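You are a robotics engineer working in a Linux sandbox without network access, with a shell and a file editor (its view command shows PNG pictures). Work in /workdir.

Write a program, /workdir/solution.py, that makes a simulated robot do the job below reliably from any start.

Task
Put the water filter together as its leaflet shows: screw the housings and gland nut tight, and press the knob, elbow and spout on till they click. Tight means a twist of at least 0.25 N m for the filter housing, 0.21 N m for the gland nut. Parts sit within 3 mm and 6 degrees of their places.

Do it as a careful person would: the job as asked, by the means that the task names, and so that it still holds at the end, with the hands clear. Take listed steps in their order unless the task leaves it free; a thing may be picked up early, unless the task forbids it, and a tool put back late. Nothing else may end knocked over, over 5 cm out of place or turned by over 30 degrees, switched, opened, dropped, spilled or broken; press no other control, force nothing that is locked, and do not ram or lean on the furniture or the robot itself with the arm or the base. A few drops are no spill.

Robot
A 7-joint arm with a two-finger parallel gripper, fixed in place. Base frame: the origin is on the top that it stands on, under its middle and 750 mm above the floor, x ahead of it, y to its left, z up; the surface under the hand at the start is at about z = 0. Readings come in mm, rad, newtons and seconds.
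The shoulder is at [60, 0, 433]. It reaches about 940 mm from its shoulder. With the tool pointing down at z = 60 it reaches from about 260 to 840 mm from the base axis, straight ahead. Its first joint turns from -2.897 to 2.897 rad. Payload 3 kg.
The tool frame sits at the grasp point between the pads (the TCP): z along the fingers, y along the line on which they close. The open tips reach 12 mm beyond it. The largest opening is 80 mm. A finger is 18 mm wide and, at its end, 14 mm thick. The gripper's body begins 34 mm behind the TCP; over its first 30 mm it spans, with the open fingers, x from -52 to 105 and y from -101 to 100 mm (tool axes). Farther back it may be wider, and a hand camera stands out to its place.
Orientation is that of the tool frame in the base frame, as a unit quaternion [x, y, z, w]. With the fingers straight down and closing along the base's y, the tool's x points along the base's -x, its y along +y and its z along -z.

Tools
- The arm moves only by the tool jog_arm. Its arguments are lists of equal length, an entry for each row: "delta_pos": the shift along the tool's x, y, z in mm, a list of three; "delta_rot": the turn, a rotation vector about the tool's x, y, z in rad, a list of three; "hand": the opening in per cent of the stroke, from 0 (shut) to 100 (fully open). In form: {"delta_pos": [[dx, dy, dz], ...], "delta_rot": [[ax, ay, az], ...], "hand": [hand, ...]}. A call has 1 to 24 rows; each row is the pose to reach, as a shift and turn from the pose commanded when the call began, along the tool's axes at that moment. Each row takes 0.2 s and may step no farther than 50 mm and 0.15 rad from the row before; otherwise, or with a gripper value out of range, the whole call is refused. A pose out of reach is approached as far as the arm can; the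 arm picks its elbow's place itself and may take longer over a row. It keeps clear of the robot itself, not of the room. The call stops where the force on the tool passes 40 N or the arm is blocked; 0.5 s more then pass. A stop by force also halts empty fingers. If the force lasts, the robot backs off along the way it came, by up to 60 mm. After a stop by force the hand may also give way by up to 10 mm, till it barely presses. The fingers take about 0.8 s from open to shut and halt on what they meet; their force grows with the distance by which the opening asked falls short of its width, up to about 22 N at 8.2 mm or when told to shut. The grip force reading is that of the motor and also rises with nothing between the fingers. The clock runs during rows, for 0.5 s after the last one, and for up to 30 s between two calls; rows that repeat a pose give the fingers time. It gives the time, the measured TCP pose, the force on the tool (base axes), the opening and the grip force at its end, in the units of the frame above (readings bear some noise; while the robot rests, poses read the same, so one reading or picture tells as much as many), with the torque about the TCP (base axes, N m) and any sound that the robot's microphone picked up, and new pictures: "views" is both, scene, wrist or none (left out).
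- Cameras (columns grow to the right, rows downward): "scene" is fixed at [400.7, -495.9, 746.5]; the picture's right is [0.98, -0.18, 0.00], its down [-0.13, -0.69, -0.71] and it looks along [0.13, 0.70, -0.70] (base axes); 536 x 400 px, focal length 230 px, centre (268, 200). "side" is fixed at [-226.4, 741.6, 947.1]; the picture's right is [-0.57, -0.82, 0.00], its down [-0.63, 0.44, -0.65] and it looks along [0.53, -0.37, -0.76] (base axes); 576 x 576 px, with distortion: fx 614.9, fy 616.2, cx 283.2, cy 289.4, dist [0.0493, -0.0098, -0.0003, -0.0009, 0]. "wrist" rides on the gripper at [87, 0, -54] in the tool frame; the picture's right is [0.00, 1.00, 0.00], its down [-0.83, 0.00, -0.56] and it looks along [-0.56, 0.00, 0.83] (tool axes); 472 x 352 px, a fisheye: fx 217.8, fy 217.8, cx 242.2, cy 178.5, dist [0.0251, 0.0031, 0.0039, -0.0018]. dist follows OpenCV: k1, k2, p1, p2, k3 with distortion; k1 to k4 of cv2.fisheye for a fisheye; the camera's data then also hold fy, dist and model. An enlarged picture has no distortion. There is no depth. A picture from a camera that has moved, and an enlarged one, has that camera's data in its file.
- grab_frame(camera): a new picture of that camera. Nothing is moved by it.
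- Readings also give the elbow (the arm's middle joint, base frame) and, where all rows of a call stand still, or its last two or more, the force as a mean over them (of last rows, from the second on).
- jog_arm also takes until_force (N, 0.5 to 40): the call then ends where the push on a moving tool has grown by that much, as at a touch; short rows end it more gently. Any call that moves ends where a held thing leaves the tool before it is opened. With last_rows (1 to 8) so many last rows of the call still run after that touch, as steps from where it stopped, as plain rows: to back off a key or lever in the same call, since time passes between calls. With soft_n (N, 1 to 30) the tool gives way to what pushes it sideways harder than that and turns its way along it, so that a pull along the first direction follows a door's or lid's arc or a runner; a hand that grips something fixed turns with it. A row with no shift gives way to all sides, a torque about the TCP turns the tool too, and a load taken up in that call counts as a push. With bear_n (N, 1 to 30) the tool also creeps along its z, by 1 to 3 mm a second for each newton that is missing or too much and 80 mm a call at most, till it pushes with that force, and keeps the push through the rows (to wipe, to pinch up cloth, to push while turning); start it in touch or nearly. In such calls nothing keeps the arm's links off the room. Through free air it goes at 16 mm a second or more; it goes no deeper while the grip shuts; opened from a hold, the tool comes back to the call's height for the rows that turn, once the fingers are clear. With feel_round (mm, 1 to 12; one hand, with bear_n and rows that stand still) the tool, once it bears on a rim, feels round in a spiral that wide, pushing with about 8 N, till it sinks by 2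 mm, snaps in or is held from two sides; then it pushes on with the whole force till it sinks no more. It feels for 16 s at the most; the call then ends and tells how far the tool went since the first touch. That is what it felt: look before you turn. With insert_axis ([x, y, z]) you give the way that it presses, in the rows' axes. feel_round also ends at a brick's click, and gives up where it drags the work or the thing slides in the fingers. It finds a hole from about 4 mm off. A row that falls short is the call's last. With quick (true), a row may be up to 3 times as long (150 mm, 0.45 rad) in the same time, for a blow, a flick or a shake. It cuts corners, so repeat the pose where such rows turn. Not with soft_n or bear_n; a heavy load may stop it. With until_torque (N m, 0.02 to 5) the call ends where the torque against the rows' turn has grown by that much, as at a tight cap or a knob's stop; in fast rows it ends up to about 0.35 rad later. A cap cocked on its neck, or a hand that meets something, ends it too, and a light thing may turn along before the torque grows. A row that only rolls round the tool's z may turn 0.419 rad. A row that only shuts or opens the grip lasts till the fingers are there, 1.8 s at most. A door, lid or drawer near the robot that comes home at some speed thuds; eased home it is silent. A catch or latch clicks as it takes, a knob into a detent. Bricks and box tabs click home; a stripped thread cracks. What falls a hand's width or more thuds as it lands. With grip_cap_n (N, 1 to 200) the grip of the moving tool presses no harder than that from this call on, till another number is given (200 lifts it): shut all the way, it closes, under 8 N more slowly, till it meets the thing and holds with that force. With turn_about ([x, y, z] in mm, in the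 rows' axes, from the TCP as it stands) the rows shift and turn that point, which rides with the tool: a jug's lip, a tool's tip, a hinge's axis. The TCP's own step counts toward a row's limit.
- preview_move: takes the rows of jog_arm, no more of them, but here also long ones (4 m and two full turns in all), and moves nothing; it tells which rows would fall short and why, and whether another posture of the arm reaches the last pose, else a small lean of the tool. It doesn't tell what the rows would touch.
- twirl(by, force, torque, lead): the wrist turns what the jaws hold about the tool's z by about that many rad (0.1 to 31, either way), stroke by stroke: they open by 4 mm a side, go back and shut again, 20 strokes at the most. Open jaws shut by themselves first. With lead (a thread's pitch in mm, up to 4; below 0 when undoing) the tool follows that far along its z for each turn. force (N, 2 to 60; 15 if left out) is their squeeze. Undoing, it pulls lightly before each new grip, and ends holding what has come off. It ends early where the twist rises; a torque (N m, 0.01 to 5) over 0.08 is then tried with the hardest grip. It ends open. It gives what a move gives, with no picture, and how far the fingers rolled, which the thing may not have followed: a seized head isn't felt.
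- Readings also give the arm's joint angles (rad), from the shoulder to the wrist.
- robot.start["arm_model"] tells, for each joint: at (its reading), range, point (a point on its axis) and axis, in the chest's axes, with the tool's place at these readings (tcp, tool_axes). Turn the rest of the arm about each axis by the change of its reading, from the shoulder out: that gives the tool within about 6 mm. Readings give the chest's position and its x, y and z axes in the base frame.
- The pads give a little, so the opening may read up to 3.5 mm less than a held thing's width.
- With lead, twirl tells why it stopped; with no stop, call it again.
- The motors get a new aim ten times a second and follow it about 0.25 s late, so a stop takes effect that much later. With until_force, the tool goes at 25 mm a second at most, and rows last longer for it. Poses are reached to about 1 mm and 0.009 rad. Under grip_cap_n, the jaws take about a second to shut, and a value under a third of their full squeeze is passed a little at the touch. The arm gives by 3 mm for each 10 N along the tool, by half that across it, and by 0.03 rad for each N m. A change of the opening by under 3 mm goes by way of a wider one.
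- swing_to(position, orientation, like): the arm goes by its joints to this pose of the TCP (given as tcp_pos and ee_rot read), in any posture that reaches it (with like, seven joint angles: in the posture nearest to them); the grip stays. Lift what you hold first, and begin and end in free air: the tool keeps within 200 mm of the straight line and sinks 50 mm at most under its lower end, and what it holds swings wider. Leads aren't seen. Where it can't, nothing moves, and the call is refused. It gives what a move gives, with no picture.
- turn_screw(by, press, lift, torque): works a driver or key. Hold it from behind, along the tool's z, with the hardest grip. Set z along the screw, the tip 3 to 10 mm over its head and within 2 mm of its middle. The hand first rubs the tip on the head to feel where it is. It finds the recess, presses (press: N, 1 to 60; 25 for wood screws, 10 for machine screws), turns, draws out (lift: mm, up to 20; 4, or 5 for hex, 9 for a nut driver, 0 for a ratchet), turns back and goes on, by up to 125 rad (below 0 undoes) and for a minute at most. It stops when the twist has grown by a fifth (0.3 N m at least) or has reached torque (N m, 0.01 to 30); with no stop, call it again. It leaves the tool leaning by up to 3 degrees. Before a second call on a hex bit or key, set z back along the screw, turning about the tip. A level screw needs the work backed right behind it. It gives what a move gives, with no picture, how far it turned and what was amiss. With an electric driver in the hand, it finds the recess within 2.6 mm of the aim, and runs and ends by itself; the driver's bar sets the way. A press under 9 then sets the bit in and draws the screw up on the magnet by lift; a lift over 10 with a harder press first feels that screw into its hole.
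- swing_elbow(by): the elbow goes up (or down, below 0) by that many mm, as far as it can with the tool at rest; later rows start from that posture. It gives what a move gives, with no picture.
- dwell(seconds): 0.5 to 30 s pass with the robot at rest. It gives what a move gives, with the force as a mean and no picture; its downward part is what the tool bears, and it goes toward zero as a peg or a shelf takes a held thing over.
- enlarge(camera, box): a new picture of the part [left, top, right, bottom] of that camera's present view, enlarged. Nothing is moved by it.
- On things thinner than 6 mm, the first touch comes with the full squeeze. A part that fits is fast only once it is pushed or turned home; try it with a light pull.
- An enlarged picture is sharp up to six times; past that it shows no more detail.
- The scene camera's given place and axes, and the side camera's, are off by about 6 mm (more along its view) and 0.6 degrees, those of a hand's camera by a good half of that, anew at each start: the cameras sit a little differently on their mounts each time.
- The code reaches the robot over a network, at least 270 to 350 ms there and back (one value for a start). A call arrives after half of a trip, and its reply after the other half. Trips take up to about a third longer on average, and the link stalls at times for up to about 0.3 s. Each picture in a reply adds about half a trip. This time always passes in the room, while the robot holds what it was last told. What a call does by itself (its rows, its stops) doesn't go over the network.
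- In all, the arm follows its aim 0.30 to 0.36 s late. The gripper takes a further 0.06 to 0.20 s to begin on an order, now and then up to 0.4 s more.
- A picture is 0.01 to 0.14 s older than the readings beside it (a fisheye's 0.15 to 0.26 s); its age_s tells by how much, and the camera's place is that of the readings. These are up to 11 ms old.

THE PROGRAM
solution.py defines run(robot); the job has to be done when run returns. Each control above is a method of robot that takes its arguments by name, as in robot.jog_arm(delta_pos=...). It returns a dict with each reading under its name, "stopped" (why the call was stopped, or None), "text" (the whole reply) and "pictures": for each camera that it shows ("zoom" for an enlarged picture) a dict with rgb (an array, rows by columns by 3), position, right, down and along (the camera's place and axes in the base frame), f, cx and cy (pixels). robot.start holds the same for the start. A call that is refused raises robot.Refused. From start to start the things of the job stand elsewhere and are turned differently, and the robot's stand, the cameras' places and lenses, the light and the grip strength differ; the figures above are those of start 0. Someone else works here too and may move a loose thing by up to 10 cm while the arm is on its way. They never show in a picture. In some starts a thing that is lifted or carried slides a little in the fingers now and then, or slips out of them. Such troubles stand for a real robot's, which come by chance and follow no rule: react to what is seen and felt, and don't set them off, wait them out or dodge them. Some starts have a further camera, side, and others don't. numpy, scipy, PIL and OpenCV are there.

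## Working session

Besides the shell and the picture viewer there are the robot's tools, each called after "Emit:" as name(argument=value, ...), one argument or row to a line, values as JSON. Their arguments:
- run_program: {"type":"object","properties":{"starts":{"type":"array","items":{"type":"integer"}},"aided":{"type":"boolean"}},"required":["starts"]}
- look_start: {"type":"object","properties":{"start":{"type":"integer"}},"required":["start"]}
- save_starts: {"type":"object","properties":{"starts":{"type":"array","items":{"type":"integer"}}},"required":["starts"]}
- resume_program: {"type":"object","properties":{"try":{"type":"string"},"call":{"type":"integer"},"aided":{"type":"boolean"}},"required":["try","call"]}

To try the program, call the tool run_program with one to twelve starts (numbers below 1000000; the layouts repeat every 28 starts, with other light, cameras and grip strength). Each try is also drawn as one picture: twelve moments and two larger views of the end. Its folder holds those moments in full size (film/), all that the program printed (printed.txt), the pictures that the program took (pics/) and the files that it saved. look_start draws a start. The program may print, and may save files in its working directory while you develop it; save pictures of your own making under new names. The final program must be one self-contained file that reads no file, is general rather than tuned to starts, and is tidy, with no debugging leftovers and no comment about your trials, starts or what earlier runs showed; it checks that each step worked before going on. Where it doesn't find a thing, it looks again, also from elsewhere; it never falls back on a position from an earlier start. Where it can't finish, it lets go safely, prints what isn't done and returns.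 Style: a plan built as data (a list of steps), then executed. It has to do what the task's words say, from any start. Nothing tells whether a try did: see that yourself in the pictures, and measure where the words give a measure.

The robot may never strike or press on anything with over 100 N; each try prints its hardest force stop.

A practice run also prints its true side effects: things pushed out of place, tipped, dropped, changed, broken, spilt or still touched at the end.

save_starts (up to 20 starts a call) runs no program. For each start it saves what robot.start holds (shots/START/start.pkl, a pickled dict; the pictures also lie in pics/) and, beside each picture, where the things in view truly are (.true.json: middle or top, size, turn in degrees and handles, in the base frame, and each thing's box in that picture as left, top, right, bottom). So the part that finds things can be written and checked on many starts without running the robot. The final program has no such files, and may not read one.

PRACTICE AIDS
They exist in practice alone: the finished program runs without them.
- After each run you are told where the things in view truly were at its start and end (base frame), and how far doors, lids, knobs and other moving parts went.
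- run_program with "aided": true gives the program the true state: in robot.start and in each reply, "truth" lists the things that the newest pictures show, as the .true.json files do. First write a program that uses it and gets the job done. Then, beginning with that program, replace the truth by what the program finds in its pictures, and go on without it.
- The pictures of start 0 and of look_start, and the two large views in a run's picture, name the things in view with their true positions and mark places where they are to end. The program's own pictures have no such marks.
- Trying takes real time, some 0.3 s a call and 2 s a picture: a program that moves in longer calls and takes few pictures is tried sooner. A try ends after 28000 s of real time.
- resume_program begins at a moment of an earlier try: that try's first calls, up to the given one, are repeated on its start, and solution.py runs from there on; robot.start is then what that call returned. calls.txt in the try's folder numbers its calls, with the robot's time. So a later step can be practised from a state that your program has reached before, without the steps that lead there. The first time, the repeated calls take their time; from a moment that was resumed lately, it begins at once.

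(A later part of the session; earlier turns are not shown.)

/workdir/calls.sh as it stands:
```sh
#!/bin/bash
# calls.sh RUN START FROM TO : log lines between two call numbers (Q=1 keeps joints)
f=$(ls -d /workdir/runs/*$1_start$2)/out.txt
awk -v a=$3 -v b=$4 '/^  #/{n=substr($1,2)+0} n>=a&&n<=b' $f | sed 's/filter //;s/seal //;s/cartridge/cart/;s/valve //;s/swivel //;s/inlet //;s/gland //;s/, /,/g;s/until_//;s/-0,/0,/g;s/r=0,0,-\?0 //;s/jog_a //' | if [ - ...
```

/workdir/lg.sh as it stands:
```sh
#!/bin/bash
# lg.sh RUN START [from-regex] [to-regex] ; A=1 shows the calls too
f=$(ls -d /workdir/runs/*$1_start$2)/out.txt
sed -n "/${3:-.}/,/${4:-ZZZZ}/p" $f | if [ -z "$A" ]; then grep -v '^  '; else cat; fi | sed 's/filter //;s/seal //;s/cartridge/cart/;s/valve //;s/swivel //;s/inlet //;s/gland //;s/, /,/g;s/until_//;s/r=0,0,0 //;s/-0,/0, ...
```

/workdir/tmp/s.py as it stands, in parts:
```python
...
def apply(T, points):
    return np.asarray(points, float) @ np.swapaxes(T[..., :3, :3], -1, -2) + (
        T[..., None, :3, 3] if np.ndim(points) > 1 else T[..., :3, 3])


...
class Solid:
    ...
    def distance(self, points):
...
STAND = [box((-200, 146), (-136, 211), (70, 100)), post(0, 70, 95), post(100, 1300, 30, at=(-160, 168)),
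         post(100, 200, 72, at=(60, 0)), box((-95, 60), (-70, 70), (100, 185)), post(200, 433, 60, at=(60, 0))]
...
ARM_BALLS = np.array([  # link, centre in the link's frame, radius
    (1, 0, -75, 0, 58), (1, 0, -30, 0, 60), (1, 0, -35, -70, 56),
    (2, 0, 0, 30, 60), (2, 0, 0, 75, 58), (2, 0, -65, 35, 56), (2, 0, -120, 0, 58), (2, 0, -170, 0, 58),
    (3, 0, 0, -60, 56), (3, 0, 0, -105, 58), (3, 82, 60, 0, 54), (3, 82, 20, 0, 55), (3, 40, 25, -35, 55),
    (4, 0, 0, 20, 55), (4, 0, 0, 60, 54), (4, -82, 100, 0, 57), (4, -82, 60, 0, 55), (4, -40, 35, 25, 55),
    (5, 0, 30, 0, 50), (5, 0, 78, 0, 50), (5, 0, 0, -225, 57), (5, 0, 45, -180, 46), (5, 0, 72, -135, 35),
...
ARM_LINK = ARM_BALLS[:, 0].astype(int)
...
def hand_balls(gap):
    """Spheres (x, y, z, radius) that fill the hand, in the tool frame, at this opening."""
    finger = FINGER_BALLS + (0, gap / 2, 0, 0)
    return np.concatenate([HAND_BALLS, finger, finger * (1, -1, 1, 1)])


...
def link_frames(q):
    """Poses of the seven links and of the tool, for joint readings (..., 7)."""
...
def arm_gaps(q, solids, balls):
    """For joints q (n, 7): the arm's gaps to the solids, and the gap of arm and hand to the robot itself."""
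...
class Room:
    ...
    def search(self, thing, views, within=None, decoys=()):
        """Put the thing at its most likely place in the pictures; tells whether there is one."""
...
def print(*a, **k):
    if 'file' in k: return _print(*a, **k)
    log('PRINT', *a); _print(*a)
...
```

```bash
cd /workdir; cat > tmp/t20.py <<'E'
import sys,re,glob; sys.path[:0]=['/workdir/tmp']
from s import *
np.set_printoptions(precision=2,suppress=True,linewidth=200)
def detail(q):
    fr=link_frames(q[None]); links=fr[:,ARM_LINK-1]
    c=(np.einsum("nkij,kj->nki", links[..., :3, :3], ARM_BALLS[:, 1:4]) + links[..., :3, 3])[0]; r=ARM_BALLS[:,4]
    hb=hand_balls(54); hc=apply(fr[0,7],hb[:,:3])
    out={}
    for L in (3,4,5,6,7):
        cc,rr=(hc,hb[:,3]) if L==7 else (c[ARM_LINK==L],r[ARM_LINK==L])
        for k,s in enumerate(STAND): out[f'L{L}-S{k}']=(s.distance(cc)-rr).min()
        for M in (1,2,3,4):
            if L-M>=3: out[f'L{L}-L{M}']=(np.linalg.norm(cc[:,None]-c[ARM_LINK==M],axis=-1)-rr[:,None]-r[ARM_LINK==M]).min()
    return out
bad=[];good=[]
for f in glob.glob('/workdir/runs/03[0-9]_*/out.txt')+glob.glob('/workdir/runs/029_*/out.txt'):
    for l in open(f):
        m=re.search(r' q ([-0-9.,]+)',l)
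        if m and l.startswith('  #'):
            q=np.array([float(x) for x in m.group(1).split(',')])
            (bad if 'out of reach' in l else good).append((f.split('/')[-2],l.split()[0],q,re.search(r'\(row.*?\)',l).group(0) if 'out of reach' in l else ''))
for f,n,q,t in bad:
    d=detail(q); print(f,n,q,' '.join(f'{k}:{v:.0f}' for k,v in sorted(d.items(),key=lambda kv:kv[1])[:4]),t[8:45])
Q=np.unique(np.array([g[2] for g in good]).round(2),axis=0); print(len(Q))
own=np.concatenate([arm_gaps(x,[],hand_balls(54))[1] for x in np.array_split(Q,50)]); Q=Q[np.argsort(own)[:1500]]
D=[detail(q) for q in Q]
print({k:round(min(d[k] for d in D)) for k in D[0] if min(d[k] for d in D)<45})
E
python3 tmp/t20.py
```

```text
033_start4 #910 [-2.86  0.56  0.9   2.62 -1.53  0.23 -3.65] L5-L2:92 L3-S5:128 L5-S5:138 L3-S2:138  joint 1, 7 at its end (1 is at the s
031_start10 #246 [-0.08  0.36  0.24  2.74 -2.67 -0.26 -2.75] L7-S3:29 L7-S5:43 L7-S0:54 L7-S4:92 the arm would meet the robot's body; 
031_start10 #264 [-0.02  0.35  0.16  2.76 -2.57 -0.26 -2.88] L7-S3:28 L7-S5:42 L7-S0:52 L7-S4:91 the arm would meet the robot's body; 
031_start10 #282 [-0.08  0.35  0.23  2.75 -2.64 -0.25 -2.8 ] L7-S3:30 L7-S5:44 L7-S0:55 L7-S4:93 the arm would meet the robot's body; 
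031_start10 #299 [-0.04  0.34  0.18  2.76 -2.58 -0.25 -2.87] L7-S3:31 L7-S5:45 L7-S0:56 L7-S4:94 the arm would meet the robot's body; 
031_start10 #316 [-0.01  0.34  0.14  2.77 -2.53 -0.26 -2.93] L7-S3:29 L7-S5:42 L7-S0:54 L7-S4:91 the arm would meet the robot's body; 
031_start10 #334 [-0.05  0.35  0.2   2.75 -2.62 -0.26 -2.82] L7-S3:30 L7-S5:43 L7-S0:54 L7-S4:93 the arm would meet the robot's body; 
031_start10 #354 [-0.02  0.34  0.16  2.76 -2.57 -0.26 -2.87] L7-S3:30 L7-S5:43 L7-S0:55 L7-S4:93 the arm would meet the robot's body; 
031_start10 #372 [ 0.    0.34  0.13  2.77 -2.53 -0.26 -2.93] L7-S3:28 L7-S5:42 L7-S0:53 L7-S4:91 the arm would meet the robot's body; 
031_start10 #389 [-0.04  0.34  0.18  2.76 -2.58 -0.26 -2.87] L7-S3:30 L7-S5:43 L7-S0:55 L7-S4:93 the arm would meet the robot's body; 
031_start10 #406 [-0.    0.34  0.14  2.76 -2.56 -0.27 -2.89] L7-S3:30 L7-S5:43 L7-S0:55 L7-S4:93 the arm would meet the robot's body; 
031_start10 #423 [-0.05  0.35  0.19  2.76 -2.59 -0.26 -2.85] L7-S3:27 L7-S5:41 L7-S0:52 L7-S4:89 the arm would meet the robot's body; 
031_start10 #440 [-0.07  0.35  0.24  2.75 -2.67 -0.26 -2.75] L7-S3:26 L7-S5:39 L7-S0:52 L7-S4:89 the arm would meet the robot's body; 
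031_start10 #455 [ 0.01  0.29  0.34  2.77 -2.71 -0.3  -2.46] L7-S3:25 L7-S5:34 L7-S0:57 L7-S4:68  the arm would meet the robot's body;
031_start10 #463 [-0.04  0.35  0.2   2.76 -2.61 -0.26 -2.83] L7-S3:26 L7-S5:39 L7-S0:51 L7-S4:88 the arm would meet the robot's body; 
031_start10 #481 [-0.08  0.35  0.23  2.75 -2.65 -0.25 -2.78] L7-S3:29 L7-S5:43 L7-S0:54 L7-S4:92 the arm would meet the robot's body; 
031_start10 #498 [-0.03  0.34  0.18  2.76 -2.59 -0.26 -2.85] L7-S3:29 L7-S5:42 L7-S0:54 L7-S4:91 the arm would meet the robot's body; 
031_start10 #516 [-0.04  0.34  0.17  2.76 -2.58 -0.26 -2.87] L7-S3:30 L7-S5:43 L7-S0:56 L7-S4:93 the arm would meet the robot's body; 
031_start10 #533 [-0.02  0.34  0.16  2.76 -2.57 -0.26 -2.88] L7-S3:30 L7-S5:44 L7-S0:55 L7-S4:93 the arm would meet the robot's body; 
031_start10 #551 [-0.    0.34  0.14  2.76 -2.56 -0.26 -2.89] L7-S3:31 L7-S5:44 L7-S0:55 L7-S4:94 the arm would meet the robot's body; 
033_start19 #243 [ 2.37  0.54 -2.04  2.82 -2.57 -0.48 -2.63] L7-L1:23 L6-L1:36 L3-S2:61 L7-S5:71  the arm would meet the robot's body;
033_start19 #244 [ 2.55  0.46 -2.08  2.81 -2.83 -0.44 -2.28] L7-L1:23 L6-L1:33 L7-S5:62 L3-S2:67 the arm would meet the robot's body; 
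033_start19 #365 [ 1.97  0.53 -2.    2.77 -2.62 -0.53 -2.22] L7-L1:23 L6-L1:49 L7-S5:73 L3-S2:91  the arm would meet the robot's body;
033_start19 #366 [ 1.97  0.53 -2.    2.77 -2.62 -0.53 -2.22] L7-L1:23 L6-L1:49 L7-S5:73 L3-S2:91 the arm would meet the robot's body; 
033_start19 #409 [ 2.15  0.54 -2.17  2.86 -2.59 -0.45 -2.66] L7-L1:23 L6-L1:28 L7-S5:61 L3-S2:73  the arm would meet the robot's body;
033_start19 #452 [ 2.1   0.48 -2.04  2.82 -2.78 -0.48  0.97] L7-L1:22 L6-L1:29 L7-S5:45 L7-L2:85 the arm would meet the robot's body; 
033_start19 #453 [ 2.14  0.5  -2.05  2.82 -2.76 -0.49  0.95] L7-L1:23 L6-L1:30 L7-S5:46 L3-S2:81 the arm would meet the robot's body; 
033_start19 #456 [ 2.29  0.52 -2.2   2.8  -2.85 -0.58  1.03] L7-L1:15 L6-L1:40 L7-S5:44 L3-S2:68 joint 5, 6 at its end (1 is at the sh
030_start9 #18 [-0.92  0.23  1.73  2.65  2.7  -0.57 -3.64] L7-L2:59 L6-L2:79 L7-S5:109 L5-L2:120 joint 6, 7 at its end (1 is at the sh
030_start9 #35 [-1.55  0.3   2.09  2.78  2.65 -0.57 -3.65] L7-L2:37 L6-L2:47 L7-S5:66 L7-L1:101 joint 6, 7 at its end (1 is at the sh
030_start9 #52 [-2.42  0.26  2.52  2.8   2.86 -0.57 -2.89] L7-S5:31 L7-L2:50 L6-L2:60 L7-L1:65 joint 5, 6 at its end (1 is at the sh
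033_start24 #275 [ 1.87  0.56 -2.08  2.83 -2.47 -0.5  -2.57] L7-L1:22 L6-L1:39 L7-S5:72 L5-L1:85  the arm would meet the robot's body;
033_start24 #276 [ 1.96  0.58 -2.11  2.85 -2.49 -0.47 -2.5 ] L7-L1:21 L6-L1:33 L7-S5:67 L5-L1:84 the arm would meet the robot's body; 
033_start24 #320 [ 1.94  0.48 -2.01  2.78 -2.66 -0.5  -2.17] L7-L1:22 L6-L1:45 L7-S5:68 L3-S2:101  the arm would meet the robot's body;
033_start24 #321 [ 2.03  0.54 -1.99  2.78 -2.71 -0.48 -2.22] L7-L1:22 L6-L1:42 L7-S5:71 L3-S2:83 the arm would meet the robot's body; 
033_start24 #363 [ 1.88  0.6  -1.96  2.78 -2.52 -0.56 -2.38] L7-L1:22 L6-L1:50 L7-S5:74 L3-S2:93  the arm would meet the robot's body;
033_start24 #364 [ 2.01  0.54 -2.07  2.8  -2.71 -0.46 -2.22] L7-L1:22 L6-L1:39 L7-S5:69 L3-S2:85 the arm would meet the robot's body; 
033_start24 #406 [ 1.9   0.56 -2.01  2.79 -2.56 -0.53 -2.32] L7-L1:21 L6-L1:46 L7-S5:71 L3-S2:94  the arm would meet the robot's body;
033_start24 #407 [ 1.95  0.54 -2.06  2.8  -2.56 -0.5  -2.35] L7-L1:23 L6-L1:44 L7-S5:73 L3-S2:91 the arm would meet the robot's body; 
031_start4 #377 [-0.02  0.34  0.24  2.76 -2.59 -0.24 -2.78] L7-S3:32 L7-S5:45 L7-S0:51 L7-S4:86 the arm would meet the robot's body; 
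031_start4 #395 [ 0.02  0.32  0.18  2.78 -2.53 -0.26 -2.85] L7-S3:28 L7-S5:41 L7-S0:52 L7-S4:83 the arm would meet the robot's body; 
031_start4 #413 [ 0.01  0.32  0.2   2.78 -2.54 -0.26 -2.84] L7-S3:28 L7-S5:40 L7-S0:51 L7-S4:82 the arm would meet the robot's body; 
031_start4 #431 [ 0.    0.33  0.2   2.77 -2.54 -0.25 -2.84] L7-S3:32 L7-S5:44 L7-S0:52 L7-S4:86 the arm would meet the robot's body; 
031_start4 #450 [ 0.03  0.34  0.18  2.78 -2.51 -0.25 -2.87] L7-S3:27 L7-S5:40 L7-S0:46 L7-S4:80 the arm would meet the robot's body; 
031_start4 #469 [ 0.    0.34  0.22  2.76 -2.58 -0.25 -2.78] L7-S3:31 L7-S5:44 L7-S0:50 L7-S4:85 the arm would meet the robot's body; 
031_start4 #489 [ 0.    0.35  0.21  2.76 -2.56 -0.24 -2.82] L7-S3:31 L7-S5:45 L7-S0:49 L7-S4:86 the arm would meet the robot's body; 
031_start4 #506 [-0.03  0.33  0.26  2.76 -2.61 -0.24 -2.75] L7-S3:33 L7-S5:46 L7-S0:53 L7-S4:87 the arm would meet the robot's body; 
031_start4 #524 [ 0.    0.33  0.2   2.78 -2.53 -0.25 -2.86] L7-S3:28 L7-S5:41 L7-S0:50 L7-S4:82 the arm would meet the robot's body; 
031_start4 #543 [ 0.03  0.33  0.18  2.78 -2.52 -0.26 -2.87] L7-S3:27 L7-S5:40 L7-S0:49 L7-S4:81 the arm would meet the robot's body; 
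031_start4 #560 [ 0.02  0.33  0.19  2.77 -2.54 -0.25 -2.84] L7-S3:31 L7-S5:44 L7-S0:51 L7-S4:86 the arm would meet the robot's body; 
031_start4 #578 [ 0.05  0.34  0.14  2.78 -2.48 -0.25 -2.91] L7-S3:29 L7-S5:42 L7-S0:48 L7-S4:83 the arm would meet the robot's body; 
031_start4 #596 [ 0.01  0.34  0.2   2.77 -2.55 -0.24 -2.83] L7-S3:29 L7-S5:43 L7-S0:48 L7-S4:84 the arm would meet the robot's body; 
031_start4 #614 [ 0.01  0.33  0.2   2.78 -2.53 -0.25 -2.85] L7-S3:28 L7-S5:41 L7-S0:49 L7-S4:81 the arm would meet the robot's body; 
031_start4 #632 [ 0.01  0.33  0.19  2.78 -2.53 -0.25 -2.86] L7-S3:27 L7-S5:40 L7-S0:49 L7-S4:82 the arm would meet the robot's body; 
031_start4 #652 [-0.    0.34  0.21  2.77 -2.56 -0.25 -2.82] L7-S3:28 L7-S5:41 L7-S0:48 L7-S4:82 the arm would meet the robot's body; 
031_start4 #669 [ 0.    0.33  0.2   2.78 -2.54 -0.25 -2.84] L7-S3:27 L7-S5:40 L7-S0:49 L7-S4:81 the arm would meet the robot's body; 
031_start4 #688 [ 0.03  0.33  0.17  2.77 -2.51 -0.25 -2.88] L7-S3:34 L7-S5:47 L7-S0:53 L7-S4:88 the arm would meet the robot's body; 
031_start4 #708 [-0.    0.33  0.2   2.77 -2.54 -0.25 -2.85] L7-S3:32 L7-S5:45 L7-S0:52 L7-S4:87 the arm would meet the robot's body; 
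031_start4 #726 [-0.    0.33  0.22  2.77 -2.57 -0.25 -2.8 ] L7-S3:29 L7-S5:42 L7-S0:50 L7-S4:83 the arm would meet the robot's body; 
031_start4 #744 [ 0.02  0.33  0.18  2.77 -2.52 -0.25 -2.86] L7-S3:33 L7-S5:46 L7-S0:53 L7-S4:87 the arm would meet the robot's body; 
031_start4 #762 [-0.    0.34  0.2   2.77 -2.54 -0.24 -2.85] L7-S3:30 L7-S5:44 L7-S0:50 L7-S4:86 the arm would meet the robot's body; 
031_start4 #781 [-0.02  0.35  0.25  2.76 -2.6  -0.24 -2.76] L7-S3:29 L7-S5:43 L7-S0:47 L7-S4:82 the arm would meet the robot's body; 
031_start4 #798 [ 0.    0.34  0.2   2.77 -2.53 -0.24 -2.85] L7-S3:31 L7-S5:45 L7-S0:50 L7-S4:86 the arm would meet the robot's body; 
033_start0 #913 [-0.74  0.23  0.66  2.67 -1.59  0.69 -3.65] L5-L2:95 L5-S5:127 L5-L1:145 L3-S5:147 joint 7 at its end (1 is at the shoul
11758
{'L3-S2': 6, 'L5-S0': 20, 'L5-S2': 34, 'L5-S3': 27, 'L5-S5': 37, 'L5-L1': 37, 'L5-L2': 22, 'L6-S5': 41, 'L6-L1': 20, 'L6-L2': 16, 'L7-S0': 3, 'L7-S1': 40, 'L7-S3': 22, 'L7-S4': 26, 'L7-S5': 28, 'L7-L1': 16, 'L7-L2': 21}
```

```bash
cd /workdir; ./lg.sh 033 19 "STEP gland" | grep -v "^LOCA\|^CONF" | cut -c1-170 | head -70
```

```text
STEP nut #622 t1629 cpu 173
SRCH #630 nut True s0.87 (322.4,-384.8,5.0 y-4 t22.5) err [0.5,0.5,-0.5] tilt 23 views 2 cpu 0.6
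PREP nut at (322.4,-384.8,5.0 y-4 t22.5) err [0.5,0.5,-0.5] tilt 23 cost 13 lean 0 w30.6 to base cpu 1
GRIP nut True gap 29.6 of 30.6 force 41.5
PRINT nut: the gland nut slipped out of the fingers
SRCH #661 nut True s0.86 (322.8,-386.2,4.9 y-86 t21.0) err [0.9,0.3,-0.6] tilt 22 views 2 cpu 0.8
PREP nut at (322.8,-386.2,4.9 y-86 t21.0) err [0.9,0.3,-0.6] tilt 22 cost 13 lean 0 w30.6 to base cpu 1
GRIP nut True gap 29.3 of 30.6 force 42.1
PRINT nut: the gland nut slipped out of the fingers
SRCH #693 nut True s0.84 (321.7,-385.3,5.2 y-93 t22.2) err [-0.3,0.1,-0.4] tilt 22 views 2 cpu 0.9
PREP nut at (321.7,-385.3,5.2 y-93 t22.2) err [-0.3,0.1,-0.4] tilt 22 cost 14 lean 0 w30.6 to base cpu 1
GRIP nut True gap 29.4 of 30.6 force 41.9
SIGHT #706 nut foot moved [0. 0. 0.] turned [0. 0. 0.] err [-0.4,-0.3,-0.7] tilt 1 (before err [-0.4,-0.3,-0.7] tilt 1) base moved [0.4 0.7] goal (241.8,-79.4,43.4 y-151 
LOWER nut True calls 17 d [-1.7 -0.5 -1. ] err [0.1,0.1,-0.6] tilt 0
STROKES (36,9,0.45)
TIGHT after 3.04 turns,twists [0.03,0.04,0.02,0.07,0.04,0.04,0.05,0.02,0.03,0.23,0.17,0.25,0.26,0.55]
STEP knob #822 t2100 cpu 203
SRCH #830 knob True s0.85 (402.7,-418.5,-0.0 y-0 t0.0) err [0.7,-0.5,-1.0] tilt 0 views 2 cpu 0.4
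PREP knob at (402.7,-418.5,-0.0 y-0 t0.0) err [0.7,-0.5,-1.0] tilt 0 cost 11 lean 16 w28 to base cpu 1
GRIP knob True gap 26.4 of 28 force 41.9
MOVED #842 knob [403.0,-418.0,84.0] -> [288.0,-243.0,24.0] tilt 86 tcp [ 288. -161.  162.]
PRINT knob: the valve knob slipped out of the fingers
SRCH #866 knob False s0.00 (290.8,-162.8,0.0 y110 t12.4) err [1.2,81.3,-15.2] tilt 86 views 2 cpu 0.0
SRCH #872 knob True s0.66 (283.1,-236.7,21.5 y-138 t82.7) err [1.0,-0.3,-1.4] tilt 86 views 2 cpu 0.8
SRCH #878 knob True s0.76 (282.6,-235.8,23.4 y-139 t85.8) err [0.4,0.4,0.0] tilt 86 views 2 cpu 0.8
PREP knob at (282.6,-235.8,23.4 y-139 t85.8) err [0.4,0.4,0.0] tilt 86 cost 88 lean 86 w28.0 to table cpu 2
GRIP knob True gap 26.1 of 28.0 force 41.6
SIGHT #892 knob foot moved [0. 0. 0.] turned [0. 0. 0.] err [-0.2,0.5,0.4] tilt 86 (before err [-0.2,0.5,0.4] tilt 86) base moved [0. 0.] goal (275.6,-322.7,23.2 y-109 t8
LOWER knob True calls 2 d [-0.5  0.1  0.1] err [-0.4,0.4,0.0] tilt 86
SRCH #903 knob True s0.79 (275.4,-322.6,22.2 y71 t86.3) err [-0.1,0.5,-1.2] tilt 86 views 2 cpu 1.0
PREP knob at (275.4,-322.6,22.2 y71 t86.3) err [-0.1,0.5,-1.2] tilt 86 cost 55 lean 90 w28 to table cpu 2
GRIP knob True gap 26.2 of 28 force 42.0
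SIGHT #918 knob foot moved [0. 0. 0.] turned [0. 0. 0.] err [-0.0,-0.6,-1.0] tilt 89 (before err [-0.0,-0.6,-1.0] tilt 89) base moved [0. 0.] goal (299.4,-326.2,24.0 y-45
LOWER knob True calls 2 d [-0.5  0.3 -1.1] err [-0.1,0.1,-1.1] tilt 89
SRCH #928 knob True s0.81 (300.3,-325.7,22.2 y1 t86.1) err [1.3,0.1,-1.1] tilt 86 views 2 cpu 0.8
PREP knob at (300.3,-325.7,22.2 y1 t86.1) err [1.3,0.1,-1.1] tilt 86 cost 21 lean 60 w28 to base cpu 0
GRIP knob True gap 26.2 of 28 force 41.9
PRINT knob: the valve knob slipped out of the fingers
SRCH #962 knob False s0.00 (298.9,-328.3,0.0 y-4 t84.9) err [-20.0,-55.3,-23.2] tilt 86 views 2 cpu 0.1
SRCH #968 knob True s0.69 (306.6,-263.7,24.0 y-161 t90.0) err [-0.5,0.8,-0.0] tilt 86 views 2 cpu 0.7
SRCH #975 knob True s0.70 (306.5,-263.8,24.0 y21 t90.0) err [-0.4,0.8,-0.0] tilt 86 views 2 cpu 1.5
PREP knob at (306.5,-263.8,24.0 y21 t90.0) err [-0.4,0.8,-0.0] tilt 86 cost 93 lean 102 w28.0 to table cpu 3
GRIP knob True gap 24.9 of 28.0 force 42.1
SIGHT #990 knob foot moved [0. 0. 0.] turned [0. 0. 0.] err [-0.4,0.2,-0.3] tilt 86 (before err [-0.4,0.2,-0.3] tilt 86) base moved [0. 0.] goal (281.1,-320.1,24.0 y51 t9
LOWER knob True calls 2 d [ 0.1  0.  -0.2] err [-0.9,0.2,-0.2] tilt 86
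SRCH #1000 knob True s0.72 (281.8,-320.5,22.3 y52 t86.2) err [-0.3,-0.3,-1.0] tilt 86 views 2 cpu 1.1
PREP knob at (281.8,-320.5,22.3 y52 t86.2) err [-0.3,-0.3,-1.0] tilt 86 cost 88 lean 98 w28.0 to table cpu 3
CRASH Traceback (most recent call last):
RuntimeError: dev: call budget

END t2428 cpu 247
FINAL ring [63.2  0.1 34. ] 0 29
FINAL white cart [-99.8  -0.2  91. ] 0 325
FINAL ring [-17.8   0.5  34. ] 0 10
FINAL black cart [-17.8   0.5  91. ] 0 327
FINAL ring [-99.8  -0.2  34. ] 0 50
FINAL orange cart [64.2  0.2 91. ] 0 19
FINAL spindle [139.7 -26.3  54. ] 0 346
FINAL housing [64.2 -0.8 96. ] 0 250
FINAL housing [-99.8  -0.2  96. ] 0 140
FINAL housing [-17.8  -0.5  96. ] 0 11
FINAL nut [139.7 -26.3  46. ] 0 116
FINAL knob [385.7  26.7  24. ] 86 143
FINAL spout [356.8 121.1  86. ] 1 274
FINAL elbow [496.6 -64.1   8. ] 90 310
FINAL parts board [320.5  36.4  22. ] 0 4
FINAL base [ 0.2 -0.1 32. ] 0 0
```

```bash
cd /workdir; ./calls.sh 033 19 634 642 | cut -c1-230; echo;  ./calls.sh 033 19 836 843 | cut -c1-230; echo; ./calls.sh 033 19 932 940 | cut -c1-230; grep -h "left the tool" runs/033_*/out.txt | wc -l;  grep -c "left the tool" runs/033_*/out.txt
```

```text
  #635 n=1 d=-0.1,-0.1,-0.1 h=43.6 > t1651 p 321.5,-390,94.5 F 0.9,0.8,-0.5 M -0.01,0.02,-0.01 g 43.1  ['stops so far: 2,the hardest at 40 N']
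  #636 n=16 d=-28.7,0,69.4 h=43.6 force=5 > t1655 p 322.5,-390,18.4 F 0.3,-0.3,0.2 M -0.02,-0.02,0.01 g 43.1  ['stops so far: 2,the hardest at 40 N']
CONF #637 nut True s1.00 moved 0.4 (322.1,-385.2,5.0 y-84 t22.5) err [0.2,0.2,-0.5] tilt 23
  #638 n=1 d=0,0,0 h=0.0 grip_cap_n=200 > t1657 p 322.6,-390.1,18.7 F -0.2,-0.9,-0.2 M 0.02,-0.01,0.03 g 29.6  ['stops so far: 2,the hardest at 40 N']
GRIP nut True gap 29.6 of 30.6 force 41.5
  #639 n=6 d=9.6,0,-23.1 h=0.0 force=12 > t1660 p 322,-391,44.1 F 0.3,-0.1,0.3 M 0.04,-0.02,-0.03 g 0.0 row 6: the held thing left the tool; the commanded pose is now the measured one ['stops so far: 
PRINT nut: the gland nut slipped out of the fingers
  #640 n=1 d=0,0,0 h=13.0 > t1662 p 322,-391,44 F 1.4,0.4,0 M 0.04,0.03,0.01 g 13.1  ['stops so far: 2,the hardest at 40 N']
  #641 n=13 d=55.8,3.1,-134.8 h=13.0 > t1666 p 320.8,-391.5,190.7 F 0,1.3,0.9 M 0.01,-0.02,0.03 g 13.1  ['stops so far: 2,the hardest at 40 N']
  #642 swing  > t1667 p 397.5,-296,239.8 F 0.4,-0.6,-0.2 M 0.01,-0.02,-0.03 g 13.1  ['stops so far: 2,the hardest at 40 N']

  #836 n=1 d=0.3,0.1,-0.1 h=41.0 > t2122 p 402,-418.8,90.6 F -0.7,0.4,1.1 M -0.01,0,-0.02 g 40.3  ['stops so far: 2,the hardest at 40 N']
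  #837 n=16 d=20.6,0,72.1 h=41.0 force=5 > t2126 p 402.8,-418.8,15.6 F -0.2,-1.2,0.5 M -0.01,0.02,-0.03 g 40.3  ['stops so far: 2,the hardest at 40 N']
CONF #838 knob True s1.00 moved 0.4 (402.7,-418.4,0.0 y50 t0.0) err [0.7,-0.4,-1.0] tilt 0
  #839 n=1 d=0,0,0 h=0.0 grip_cap_n=200 > t2128 p 402.7,-418.8,15.7 F -0.1,0.7,-0.1 M -0.02,0.02,-0.01 g 26.4  ['stops so far: 2,the hardest at 40 N']
GRIP knob True gap 26.4 of 28 force 41.9
  #840 n=5 d=-6.8,0,-24 h=0.0 force=12 > t2130 p 401.7,-418.6,39.9 F -0.1,0.2,0 M -0.01,0.01,0.01 g 26.4  ['stops so far: 2,the hardest at 40 N']
  #841 n=4 d=-13.8,0,-48.1 h=0.0 > t2132 p 402.5,-418.2,89.9 F 0.2,-0.4,0.2 M 0,0.03,-0.01 g 26.4  ['stops so far: 2,the hardest at 40 N']
  #842 n=24 d=-137.7,251.1,-33.6 r=-0.094,0.098,-1.068 h=0.0 > t2138 p 288.1,-161.2,162.1 F -0.5,-0.4,0.9 M 0.01,0.01,-0.03 g 0.0 row 24: the held thing left the tool; the commanded pose is now the me
MOVED #842 knob [403.0,-418.0,84.0] -> [288.0,-243.0,24.0] tilt 86 tcp [ 288. -161.  162.]
PRINT knob: the valve knob slipped out of the fingers
  #843 n=1 d=0,0,0 h=13.0 > t2140 p 288.1,-161.2,162.1 F -0.1,0.3,-0.5 M -0.02,0.01,0.01 g 13.2  ['stops so far: 2,the hardest at 40 N']

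  #932 n=1 d=0,0,0 h=41.0 > t2307 p 288.4,-326,99.7 F 0.4,-0.5,0.7 M 0.02,0,-0.04 g 40.9  ['stops so far: 2,the hardest at 40 N']
CONF #933 knob True s1.00 moved 0.5 (300.7,-325.9,22.2 y1 t86.1) err [1.8,-0.1,-1.1] tilt 86
  #934 n=1 d=-0.4,-0.3,0.2 r=-0.004,0,-0.007 h=41.0 > t2309 p 288.3,-327,99.7 F -0.9,-0.3,-0.2 M 0.01,-0.01,-0.01 g 40.9  ['stops so far: 2,the hardest at 40 N']
  #935 n=15 d=33,0,67.3 h=41.0 force=5 > t2312 p 288.9,-325.8,25 F -0.3,-0.7,0.2 M 0.02,-0.02,-0.02 g 40.9  ['stops so far: 2,the hardest at 40 N']
CONF #936 knob True s1.00 moved 0.2 (301.0,-326.0,22.2 y1 t86.1) err [2.0,-0.1,-1.1] tilt 86
  #937 n=1 d=0,0,0 h=0.0 grip_cap_n=200 > t2314 p 288.9,-325.9,25.2 F 0.2,0.3,0 M -0.01,0,0.01 g 26.2  ['stops so far: 2,the hardest at 40 N']
GRIP knob True gap 26.2 of 28 force 41.9
  #938 n=5 d=-11,0,-22.4 h=0.0 force=12 > t2316 p 289.1,-326.3,50.1 F 0,0.4,0.4 M 0.01,0,-0.01 g 26.2  ['stops so far: 2,the hardest at 40 N']
  #939 n=4 d=-22,0,-44.9 h=0.0 > t2318 p 289.2,-325.9,99.6 F -0.1,-0.1,0.2 M -0.04,0,0.03 g 26.8  ['stops so far: 2,the hardest at 40 N']
  #940 n=24 d=18.9,225.1,-47.6 r=-0.365,1.204,1.311 h=0.0 > t2319 p 286.9,-328.3,100.2 F -0.8,0.2,-0.7 M 0.02,0.02,-0.01 g 0.1 row 2: the held thing left the tool; the commanded pose is now the measur
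PRINT knob: the valve knob slipped out of the fingers
4
runs/033_start0/out.txt:0
runs/033_start10/out.txt:0
runs/033_start12/out.txt:0
runs/033_start15/out.txt:0
runs/033_start16/out.txt:0
runs/033_start19/out.txt:3
runs/033_start21/out.txt:0
runs/033_start24/out.txt:0
runs/033_start3/out.txt:1
runs/033_start4/out.txt:0
runs/033_start6/out.txt:0
runs/033_start9/out.txt:0
```

```bash
cd /workdir; for s in 12 9 ; do echo == $s; ./lg.sh 033 $s "STEP inlet" "STEP swivel" | grep -v "^LOCA\|^CONF\|^FINAL" | sed 's/foot moved \[0. 0. 0.\] turned \[0. 0. 0.\]//;s/(before.*) base moved.*goal/goal/;s/views 2 cpu.*//'| cut -c1-150 | head -50; done
```

```text
== 12
STEP elbow #538 t1366 cpu 71
SRCH #545 elbow True s0.72 (275.6,-135.7,8.0 y86 t90.0) err [-0.7,0.2,0.0] tilt 90 
PREP elbow at (275.6,-135.7,8.0 y86 t90.0) err [-0.7,0.2,0.0] tilt 90 cost 68 lean 90 w33 to table cpu 9
GRIP elbow True gap 32.2 of 33 force 33.3
SIGHT #560 elbow  err [2.1,1.3,-1.8] tilt 90 goal (-11.6,476.2,8.0 y-54 t90.0)
LOWER elbow True calls 2 d [ 0.8 -0.5 -0.4] err [2.3,1.7,-1.4] tilt 90
MOVED #565 elbow [144.0,495.0,168.0] -> [9.0,478.0,8.0] tilt 90 tcp [-35. 436. 190.]
SRCH #571 elbow True s0.74 (-11.9,473.2,8.0 y-53 t90.0) err [0.2,0.5,0.0] tilt 90 
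PREP elbow at (-11.9,473.2,8.0 y-53 t90.0) err [0.2,0.5,0.0] tilt 90 cost 41 lean 45 w33 to board cpu 6
GRIP elbow True gap 32.0 of 33 force 33.4
SIGHT #586 elbow  err [0.4,0.4,0.3] tilt 0 goal (390.5,97.4,10.0 y89 t0.0)
LOWER elbow False calls 72 d [ 7.8 -0.4 17.3] err [0.4,0.4,0.3] tilt 0
SIGHT #661 elbow  err [0.5,0.1,0.0] tilt 0 goal (390.6,97.4,10.0 y89 t0.0)
LOWER elbow False calls 72 d [ 8.8  0.1 17.1] err [0.5,-0.1,0.1] tilt 0
PRINT elbow: the inlet elbow would not go on
SIGHT #737 elbow  err [0.1,0.3,0.5] tilt 0 goal (390.5,97.1,10.0 y89 t0.0)
LOWER elbow False calls 72 d [ 7.9 -0.1 17.2] err [0.5,0.5,0.1] tilt 0
SIGHT #812 elbow  err [-0.2,0.3,0.8] tilt 0 goal (390.4,97.3,10.0 y89 t0.0)
LOWER elbow False calls 72 d [ 8.6  0.  17.1] err [0.1,-0.1,0.1] tilt 0
MOVED #888 elbow [399.0,109.0,45.0] -> [486.0,199.0,9.0] tilt 90 tcp [406. 106. 136.]
SRCH #910 elbow False s0.00 (398.8,97.9,45.1 y89 t0.1) err [-87.1,-92.6,56.1] tilt 90 
SRCH #917 elbow True s0.70 (490.9,179.4,8.0 y38 t90.0) err [-0.5,1.4,-1.0] tilt 90 
SRCH #925 elbow True s0.71 (490.6,178.1,9.2 y37 t90.6) err [-0.7,0.2,0.9] tilt 90 
PREP elbow at (490.6,178.1,9.2 y37 t90.6) err [-0.7,0.2,0.9] tilt 90 cost 108 lean 115 w10.0 to table cpu 6
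GRIP elbow True gap 8.4 of 10.0 force 32.8
SIGHT #939 elbow  err [-0.4,0.4,1.8] tilt 89 goal (485.0,92.8,8.4 y37 t90.6)
LOWER elbow True calls 2 d [ 0.9 -1.2  0.9] err [-0.3,-0.3,0.9] tilt 85
SRCH #951 elbow True s0.74 (485.2,92.8,8.0 y36 t90.0) err [-0.6,-0.0,-0.0] tilt 90 
PREP elbow at (485.2,92.8,8.0 y36 t90.0) err [-0.6,-0.0,-0.0] tilt 90 cost 60 lean 90 w33 to table cpu 11
GRIP elbow True gap 32.4 of 33 force 32.8
SIGHT #968 elbow  err [-1.6,-1.8,0.4] tilt 90 goal (125.3,513.2,8.0 y144 t90.0)
LOWER elbow True calls 2 d [0.3 0.2 0.2] err [-1.2,-1.7,0.2] tilt 90
MOVED #973 elbow [364.0,444.0,235.0] -> [108.0,504.0,8.0] tilt 90 tcp [ 61. 457. 190.]
SRCH #979 elbow True s0.73 (126.6,514.4,8.0 y144 t90.0) err [-0.0,-0.8,0.0] tilt 90 
PREP elbow at (126.6,514.4,8.0 y144 t90.0) err [-0.0,-0.8,0.0] tilt 90 cost 33 lean 65 w33 to base cpu 5
GRIP elbow True gap 32.1 of 33 force 33.0
SIGHT #994 elbow foot moved [-10.1   0.    9.5] turned [ 0. -0. -0.] err [-0.5,0.2,-11.5] tilt 3 goal (262.9,520.0,32.0 y90 t0.0)
LOWER elbow True calls 2 d [-0.6  0.5 -2.4] err [-1.7,-0.1,-11.4] tilt 3
CRASH Traceback (most recent call last):
RuntimeError: dev: call budget

END t2227 cpu 131
== 9
STEP elbow #664 t1704 cpu 62
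SRCH #672 elbow True s0.72 (464.4,-262.0,8.0 y-28 t90.0) err [-0.6,0.5,-0.0] tilt 90 
PREP elbow at (464.4,-262.0,8.0 y-28 t90.0) err [-0.6,0.5,-0.0] tilt 90 cost 67 lean 90 w33 to table cpu 9
GRIP elbow True gap 31.9 of 33 force 39.6
SIGHT #687 elbow  err [0.2,0.7,0.0] tilt 90 goal (359.5,344.4,8.0 y36 t90.0)
LOWER elbow True calls 2 d [ 0.6 -0.1  0.6] err [0.2,0.5,0.5] tilt 90
SRCH #698 elbow True s0.71 (359.4,344.2,8.0 y36 t90.0) err [-0.6,0.4,-0.0] tilt 90 
PREP elbow at (359.4,344.2,8.0 y36 t90.0) err [-0.6,0.4,-0.0] tilt 90 cost 41 lean 45 w33 to board cpu 6
GRIP elbow True gap 32.2 of 33 force 40.1
SIGHT #713 elbow  err [-0.3,-0.2,0.9] tilt 0 goal (367.8,-205.5,10.0 y172 t0.0)
LOWER elbow False calls 72 d [ 1.5  8.7 17.4] err [-0.1,0.5,0.4] tilt 0
SIGHT #788 elbow  err [-0.3,0.3,1.2] tilt 0 goal (367.5,-205.3,10.0 y172 t0.0)
LOWER elbow True calls 6 d [ 0.1 -1.   1. ] err [0.2,-0.0,1.0] tilt 0
SRCH #803 elbow True s0.77 (367.4,-206.1,10.0 y172 t0.0) err [-0.0,0.0,0.0] tilt 1 
PREP elbow at (367.4,-206.1,10.0 y172 t0.0) err [-0.0,0.0,0.0] tilt 1 cost 15 lean 35 w16 to base cpu 1
SRCH #822 elbow True s0.76 (367.5,-206.1,10.0 y172 t0.0) err [0.0,0.1,0.0] tilt 1 
PREP elbow at (367.5,-206.1,10.0 y172 t0.0) err [0.0,0.1,0.0] tilt 1 cost 15 lean 35 w16 to base cpu 2
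SRCH #841 elbow True s0.75 (367.5,-206.0,10.0 y172 t0.0) err [0.1,0.2,0.0] tilt 1 
PREP elbow at (367.5,-206.0,10.0 y172 t0.0) err [0.1,0.2,0.0] tilt 1 cost 15 lean 35 w16 to base cpu 1
SRCH #861 elbow True s0.77 (367.4,-205.9,10.0 y172 t0.0) err [0.0,0.2,0.0] tilt 1 
PREP elbow at (367.4,-205.9,10.0 y172 t0.0) err [0.0,0.2,0.0] tilt 1 cost 18 lean 25 w16 to base cpu 2
GRIP elbow True gap 14.8 of 16 force 40.2
SIGHT #880 elbow  err [0.0,0.5,0.2] tilt 1 goal (263.7,224.1,32.0 y89 t0.0)
LOWER elbow True calls 2 d [0.4 0.  0.3] err [0.2,0.5,0.3] tilt 0
STEP spout #886 t2138 cpu 91
```

```bash
cd /workdir; ./calls.sh 033 12 586 622 | cut -c1-150 | grep -v "n=3 " ; ./calls.sh 033 9 803 822 | cut -c1-190; ./lg.sh 033 12 "STEP inlet" | grep "LOCA.*board"| cut -c1-100; grep "FINAL.*board" runs/033_start12/out.txt
```

```text
  #587 n=2 d=4.5,0.9,5.4 r=0.003,0,0.003 h=0.0 > t1482 p 398.8,106.3,71.3 F -0.4,0.4,0.6 M 0.02,0.03,-0.04 g 32.0  
  #588 n=13 d=21.9,0,21.9 h=0.0 force=4 > t1484 p 397.8,106.4,58.5 F -0.4,0.2,1.2 M -0.03,-0.03,0.02 g 32.0 row 7: TOUCH 
  #590 n=9 d=15.9,0,15.9 h=0.0 force=4 > t1487 p 400.2,105.8,59.6 F 0.3,-0.1,0.7 M 0.03,0,0.04 g 32.0 row 3: TOUCH 
  #592 n=10 d=16.6,0,16.6 h=0.0 force=4 > t1490 p 396.4,106.4,59.6 F -0.9,0.1,1.5 M -0.01,0,0.01 g 32.0 row 4: TOUCH 
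  #594 n=10 d=16.7,0,16.7 h=0.0 force=4 > t1493 p 398.6,107.3,59 F 0,-1.5,-0.6 M -0.05,0.02,-0.02 g 32.0 row 3: TOUCH 
  #596 n=10 d=16.3,0,16.2 h=0.0 force=4 > t1496 p 399.5,105.8,59.8 F 0.5,0.2,1.7 M -0.01,0,-0.05 g 32.0 row 4: TOUCH 
  #598 n=10 d=16.7,0,16.7 h=0.0 force=4 > t1500 p 397.6,107.1,58.9 F 0.5,0,0 M -0.02,-0.04,0 g 32.0 row 3: TOUCH 
  #600 n=10 d=16.2,0,16.2 h=0.0 force=4 > t1503 p 396.9,104.9,59.6 F -0.9,1.3,0.6 M -0.01,0.02,-0.02 g 32.0 row 4: TOUCH 
  #601 n=4 d=0.4,-1.4,-5.3 h=0.0 force=7 > t1505 p 401.3,106.1,62.8 F 1.3,-0.1,0.6 M -0.02,-0.03,-0.04 g 32.0  
  #602 n=10 d=16.6,0,16.6 h=0.0 force=4 > t1506 p 401.5,105.6,59.7 F -0.1,0.9,0.7 M 0,-0.01,-0.01 g 32.0 row 4: TOUCH 
  #603 n=4 d=-7,0,2.1 h=0.0 force=7 > t1508 p 395.3,106,63.4 F -0.7,-0.4,-0.5 M 0.01,-0.03,0.03 g 32.0  
  #604 n=10 d=16.7,0,16.7 h=0.0 force=4 > t1510 p 395.3,105.9,59.7 F 0.1,-0.1,0.9 M 0.01,-0.01,0 g 32.0 row 4: TOUCH 
  #605 n=4 d=1.5,-1.3,-6.4 h=0.0 force=7 > t1511 p 400.4,107.5,62.6 F 0.5,-0.3,-0.7 M 0.01,0,-0.03 g 32.0  
  #606 n=10 d=16.7,0,16.7 h=0.0 force=4 > t1513 p 400.6,107.4,59.8 F -0.1,0.9,1 M 0.01,-0.01,0.01 g 32.0 row 3: TOUCH 
  #608 n=10 d=16.8,0,16.8 h=0.0 force=4 > t1516 p 401.1,105.4,59.5 F -0.5,1.1,0.1 M 0,-0.05,0.03 g 32.0 row 4: TOUCH 
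  #609 n=4 d=-5.8,-2.7,0.9 h=0.0 force=7 > t1518 p 395.8,107,62.7 F -0.7,-0.4,0.3 M 0.01,0,-0.02 g 32.0  
  #610 n=10 d=16.5,0,16.6 h=0.0 force=4 > t1519 p 395.3,107,59.5 F 0.6,-0.1,1 M 0.01,0,0.01 g 32.0 row 3: TOUCH 
  #612 n=10 d=16.6,0,16.6 h=0.0 force=4 > t1522 p 395.4,105,59.6 F 0.5,0.1,0.2 M -0.01,-0.02,0.02 g 32.0 row 4: TOUCH 
  #613 n=4 d=2.6,-1.4,-7.5 h=0.0 force=7 > t1524 p 403,105.9,62.7 F -0.4,0.2,-0.2 M 0,0.01,0.01 g 32.0  
  #614 n=10 d=16.6,0,16.6 h=0.0 force=4 > t1526 p 403.5,106,59.8 F 0.1,0.4,1.6 M -0.02,0.01,-0.01 g 32.0 row 4: TOUCH 
  #615 n=5 d=-9.2,0,4.3 h=0.0 force=7 > t1528 p 393.4,105.9,62.9 F -0.1,-0.2,-0.5 M 0.01,-0.04,0 g 32.0  
  #616 n=10 d=16.7,0,16.8 h=0.0 force=4 > t1530 p 393.4,106,59.6 F -0.4,0.3,-0.1 M 0.01,0.01,-0.03 g 32.0 row 3: TOUCH 
  #617 n=5 d=3.8,-1.3,-8.7 h=0.0 force=7 > t1532 p 402.1,107.1,62.5 F 0.3,0.5,-0.3 M 0,-0.03,0 g 32.0  
  #618 n=10 d=16.6,0,16.6 h=0.0 force=4 > t1533 p 402.8,107.3,59.6 F 0.6,0,0 M 0.01,-0.05,0.02 g 32.0 row 3: TOUCH 
  #620 n=10 d=16.6,0,16.7 h=0.0 force=4 > t1536 p 403.4,104.2,59.7 F -0.6,-0.3,0.6 M 0.02,-0.02,0.01 g 32.0 row 4: TOUCH 
  #621 n=5 d=-8.1,-2.7,3.2 h=0.0 force=7 > t1538 p 395.1,107.5,63.5 F 0.1,1,-0.6 M 0.02,0.04,0 g 32.0  
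  #622 n=10 d=16.7,0,16.7 h=0.0 force=4 > t1540 p 394.7,107.5,59.7 F 0.9,0,0.6 M 0.01,0,0 g 32.0 row 3: TOUCH 
  #804 n=1 d=0,0,0 h=29.0 > t1976 p 389.1,-129.7,206.1 F -0.7,-0.2,0.5 M -0.02,-0.03,-0.01 g 29.1  
  #805 swing  > t1981 p 371.2,-175.2,154.2 F -0.2,0.4,0.5 M 0,0.04,0.01 g 29.1  
  #806 swing  > t1983 p 366,-205.8,118.1 F 0.4,0.4,-0.2 M 0.01,0.04,-0.01 g 29.1  
  #807 n=1 d=0,0,0 h=29.0 > t1984 p 365.9,-205.6,117.9 F -0.9,-0.1,-0.2 M 0.01,-0.01,-0.02 g 29.1  
CONF #808 elbow True s1.00 moved 0.5 (367.1,-205.7,10.0 y173 t0.0) err [-0.4,0.4,0.0] tilt 1
  #809 n=1 d=0.3,0.3,-0.2 r=-0.007,0,-0.01 h=29.0 > t1986 p 365.9,-205.7,117.8 F -0.6,0,-1.2 M -0.01,0,0.01 g 29.1  
  #810 n=15 d=43,0,61.4 h=29.0 force=5 > t1990 p 365.2,-205.9,42.9 F 0.7,-0.3,-0.1 M 0.04,-0.02,0.02 g 29.1  
CONF #811 elbow False s0.20 moved 0.0 (367.1,-205.7,10.0 y173 t0.0) err [-0.4,0.4,0.0] tilt 1
  #812 n=1 d=0,0,0 h=29.0 > t1991 p 365.1,-206,43 F -0.4,-0.4,0 M 0.02,-0.04,0.03 g 29.1  
  #813 n=7 d=-43,0,-61.4 h=29.0 > t1994 p 364.7,-205.2,117.6 F -0.6,0.2,0.5 M -0.02,-0.01,0 g 29.1  
  #814 swing  > t1996 p 248,-195.2,159.9 F -0.5,0.2,0 M -0.01,-0.01,-0.04 g 29.1  
  #815 swing  > t1999 p 257,-208.9,225.9 F 0.2,0.1,-0.2 M 0.02,0.04,-0.02 g 29.1  
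  #816 swing  > t2001 p 327.3,-131.1,205.7 F 0.1,-0.4,-0.2 M -0.05,0.03,-0.02 g 29.1  
  #817 n=1 d=0,0,-0 h=29.0 > t2002 p 327.3,-131.2,205.7 F 0,-1.6,0 M -0.02,0.01,-0.01 g 29.1  
  #819 swing  > t2005 p 482.3,-242.8,233.6 F 0,1.1,0.4 M -0.03,0,0 g 29.1  
  #820 swing  > t2007 p 432.3,-236.5,205.4 F -0.4,-0.1,-0.4 M 0.01,0.01,0.01 g 29.1  
  #821 n=1 d=0,0,0 h=29.0 > t2008 p 432.5,-236.5,205.4 F -0.4,-0.7,0.6 M 0,0.01,0.03 g 29.1  
LOCA #822 board  s0.56 by [ 0.9 -0.6] 0.62 riders 
SRCH #822 elbow True s0.76 (367.5,-206.1,10.0 y172 t0.0) err [0.0,0.1,0.0] tilt 1 views 2 cpu 0.1
PREP elbow at (367.5,-206.1,10.0 y172 t0.0) err [0.0,0.1,0.0] tilt 1 cost 15 lean 35 w16 to base cpu 2
LOCA #586 board  s0.50 by [-1.  -0.5] -0.26 riders 
LOCA #661 board  s0.50 by [ 0.2 -0.1] 0.03 riders 
LOCA #737 board  s0.49 by [-0.2 -0.2] -0.05 riders 
LOCA #812 board  s0.50 by [-0.1  0.2] -0.02 riders 
LOCA #903 board {'widely': True} s0.64 by [0.7 1.1] -0.17 riders 
```

```bash
cd /workdir; python3 - <<'E'
import glob,re,collections
S=collections.defaultdict(list)
for f in sorted(glob.glob('runs/03[23]_*/out.txt')):
    to=None
    for l in open(f):
        if l.startswith('PREP'): to=re.search(r'lean (\d+) w\S+ to (\w+)',l).groups()
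        if l.startswith('SIGHT'): n=l.split()[1]
        m=re.match(r'LOWER (.*) (True|False) calls (\d+)',l)
        if m and to[1]!='table':
            nm=m.group(1).rstrip(' 123').split()[-1]
            S[nm,to[1]].append(m.group(3)+('' if m.group(2)=='True' else 'F')+(f'[{f.split("/")[1].replace("_start",":")}{n},{to[0]}]' if nm=='elbow' else ''))
for k,v in S.items(): print(k,' '.join(v))
E
```

```text
('elbow', 'board') 44F[032:0#74,45] 2[032:0#121,45] 44F[032:16#74,45] 44F[032:16#121,45] 44F[032:16#169,45] 11[032:16#216,45] 14[032:3#87,45] 72F[033:0#727,45] 2[033:0#802,45] 6[033:10#756,45] 72F[033:12#586,45] 72F[033:12#661,45] 72F[033:12#737,45] 72F[033:12#812,45] 20[033:21#559,55] 72F[033:9#713,45] 6[033:9#788,45]
('elbow', 'base') 44F[032:0#141,0] 44F[032:0#188,0] 5[032:0#236,0] 2[032:0#271,0] 2[032:12#91,45] 2[032:16#260,35] 2[032:9#89,45] 2[032:9#101,45] 8[032:9#115,45] 8[032:9#185,45] 2[032:9#203,45] 2[032:9#217,45] 2[032:9#281,45] 2[032:9#293,45] 2[032:9#307,45] 8[032:9#371,45] 2[032:9#389,45] 8[032:9#402,45] 4[033:10#844,25] 2[033:12#994,65] 4[033:15#634,65] 2[033:16#542,65] 2[033:21#603,25] 2[033:6#685,65] 2[033:9#880,25]
('spout', 'base') 2 2 44F 5 2 4 6 6 4 6
('ring', 'base') 5 2 6 4 2 2 2 2 2 3 2 2 3 8 2 2 2 2 2 2 2 2 2 2 2 3 3 2 2 3 2 3 2 2 2 72F 2
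('cartridge', 'base') 2 2 10 2 2 2 2 2 2 6 2 2 2 2 2 2 8 6 2 2 2 6 2 2 2 2 2 70F 108F 2 9 2 2 2 2 6 2 2 2
('housing', 'base') 3 3 3 3 3 3 3 3 3 3 3 3 3 3 3 3 2 3 2 2 3 3 3 3 3 2 2 2 2 3 3 3 3 3 3 3 3 3 3 3 3
('spindle', 'base') 72F 2 8 2 12 2 2 2 2 8 11 2
('nut', 'base') 2 2 2 40F 8 2 17 2 6 2 2 2
('knob', 'base') 5 2 2 2 4 2 72F 2 25 10 14
```

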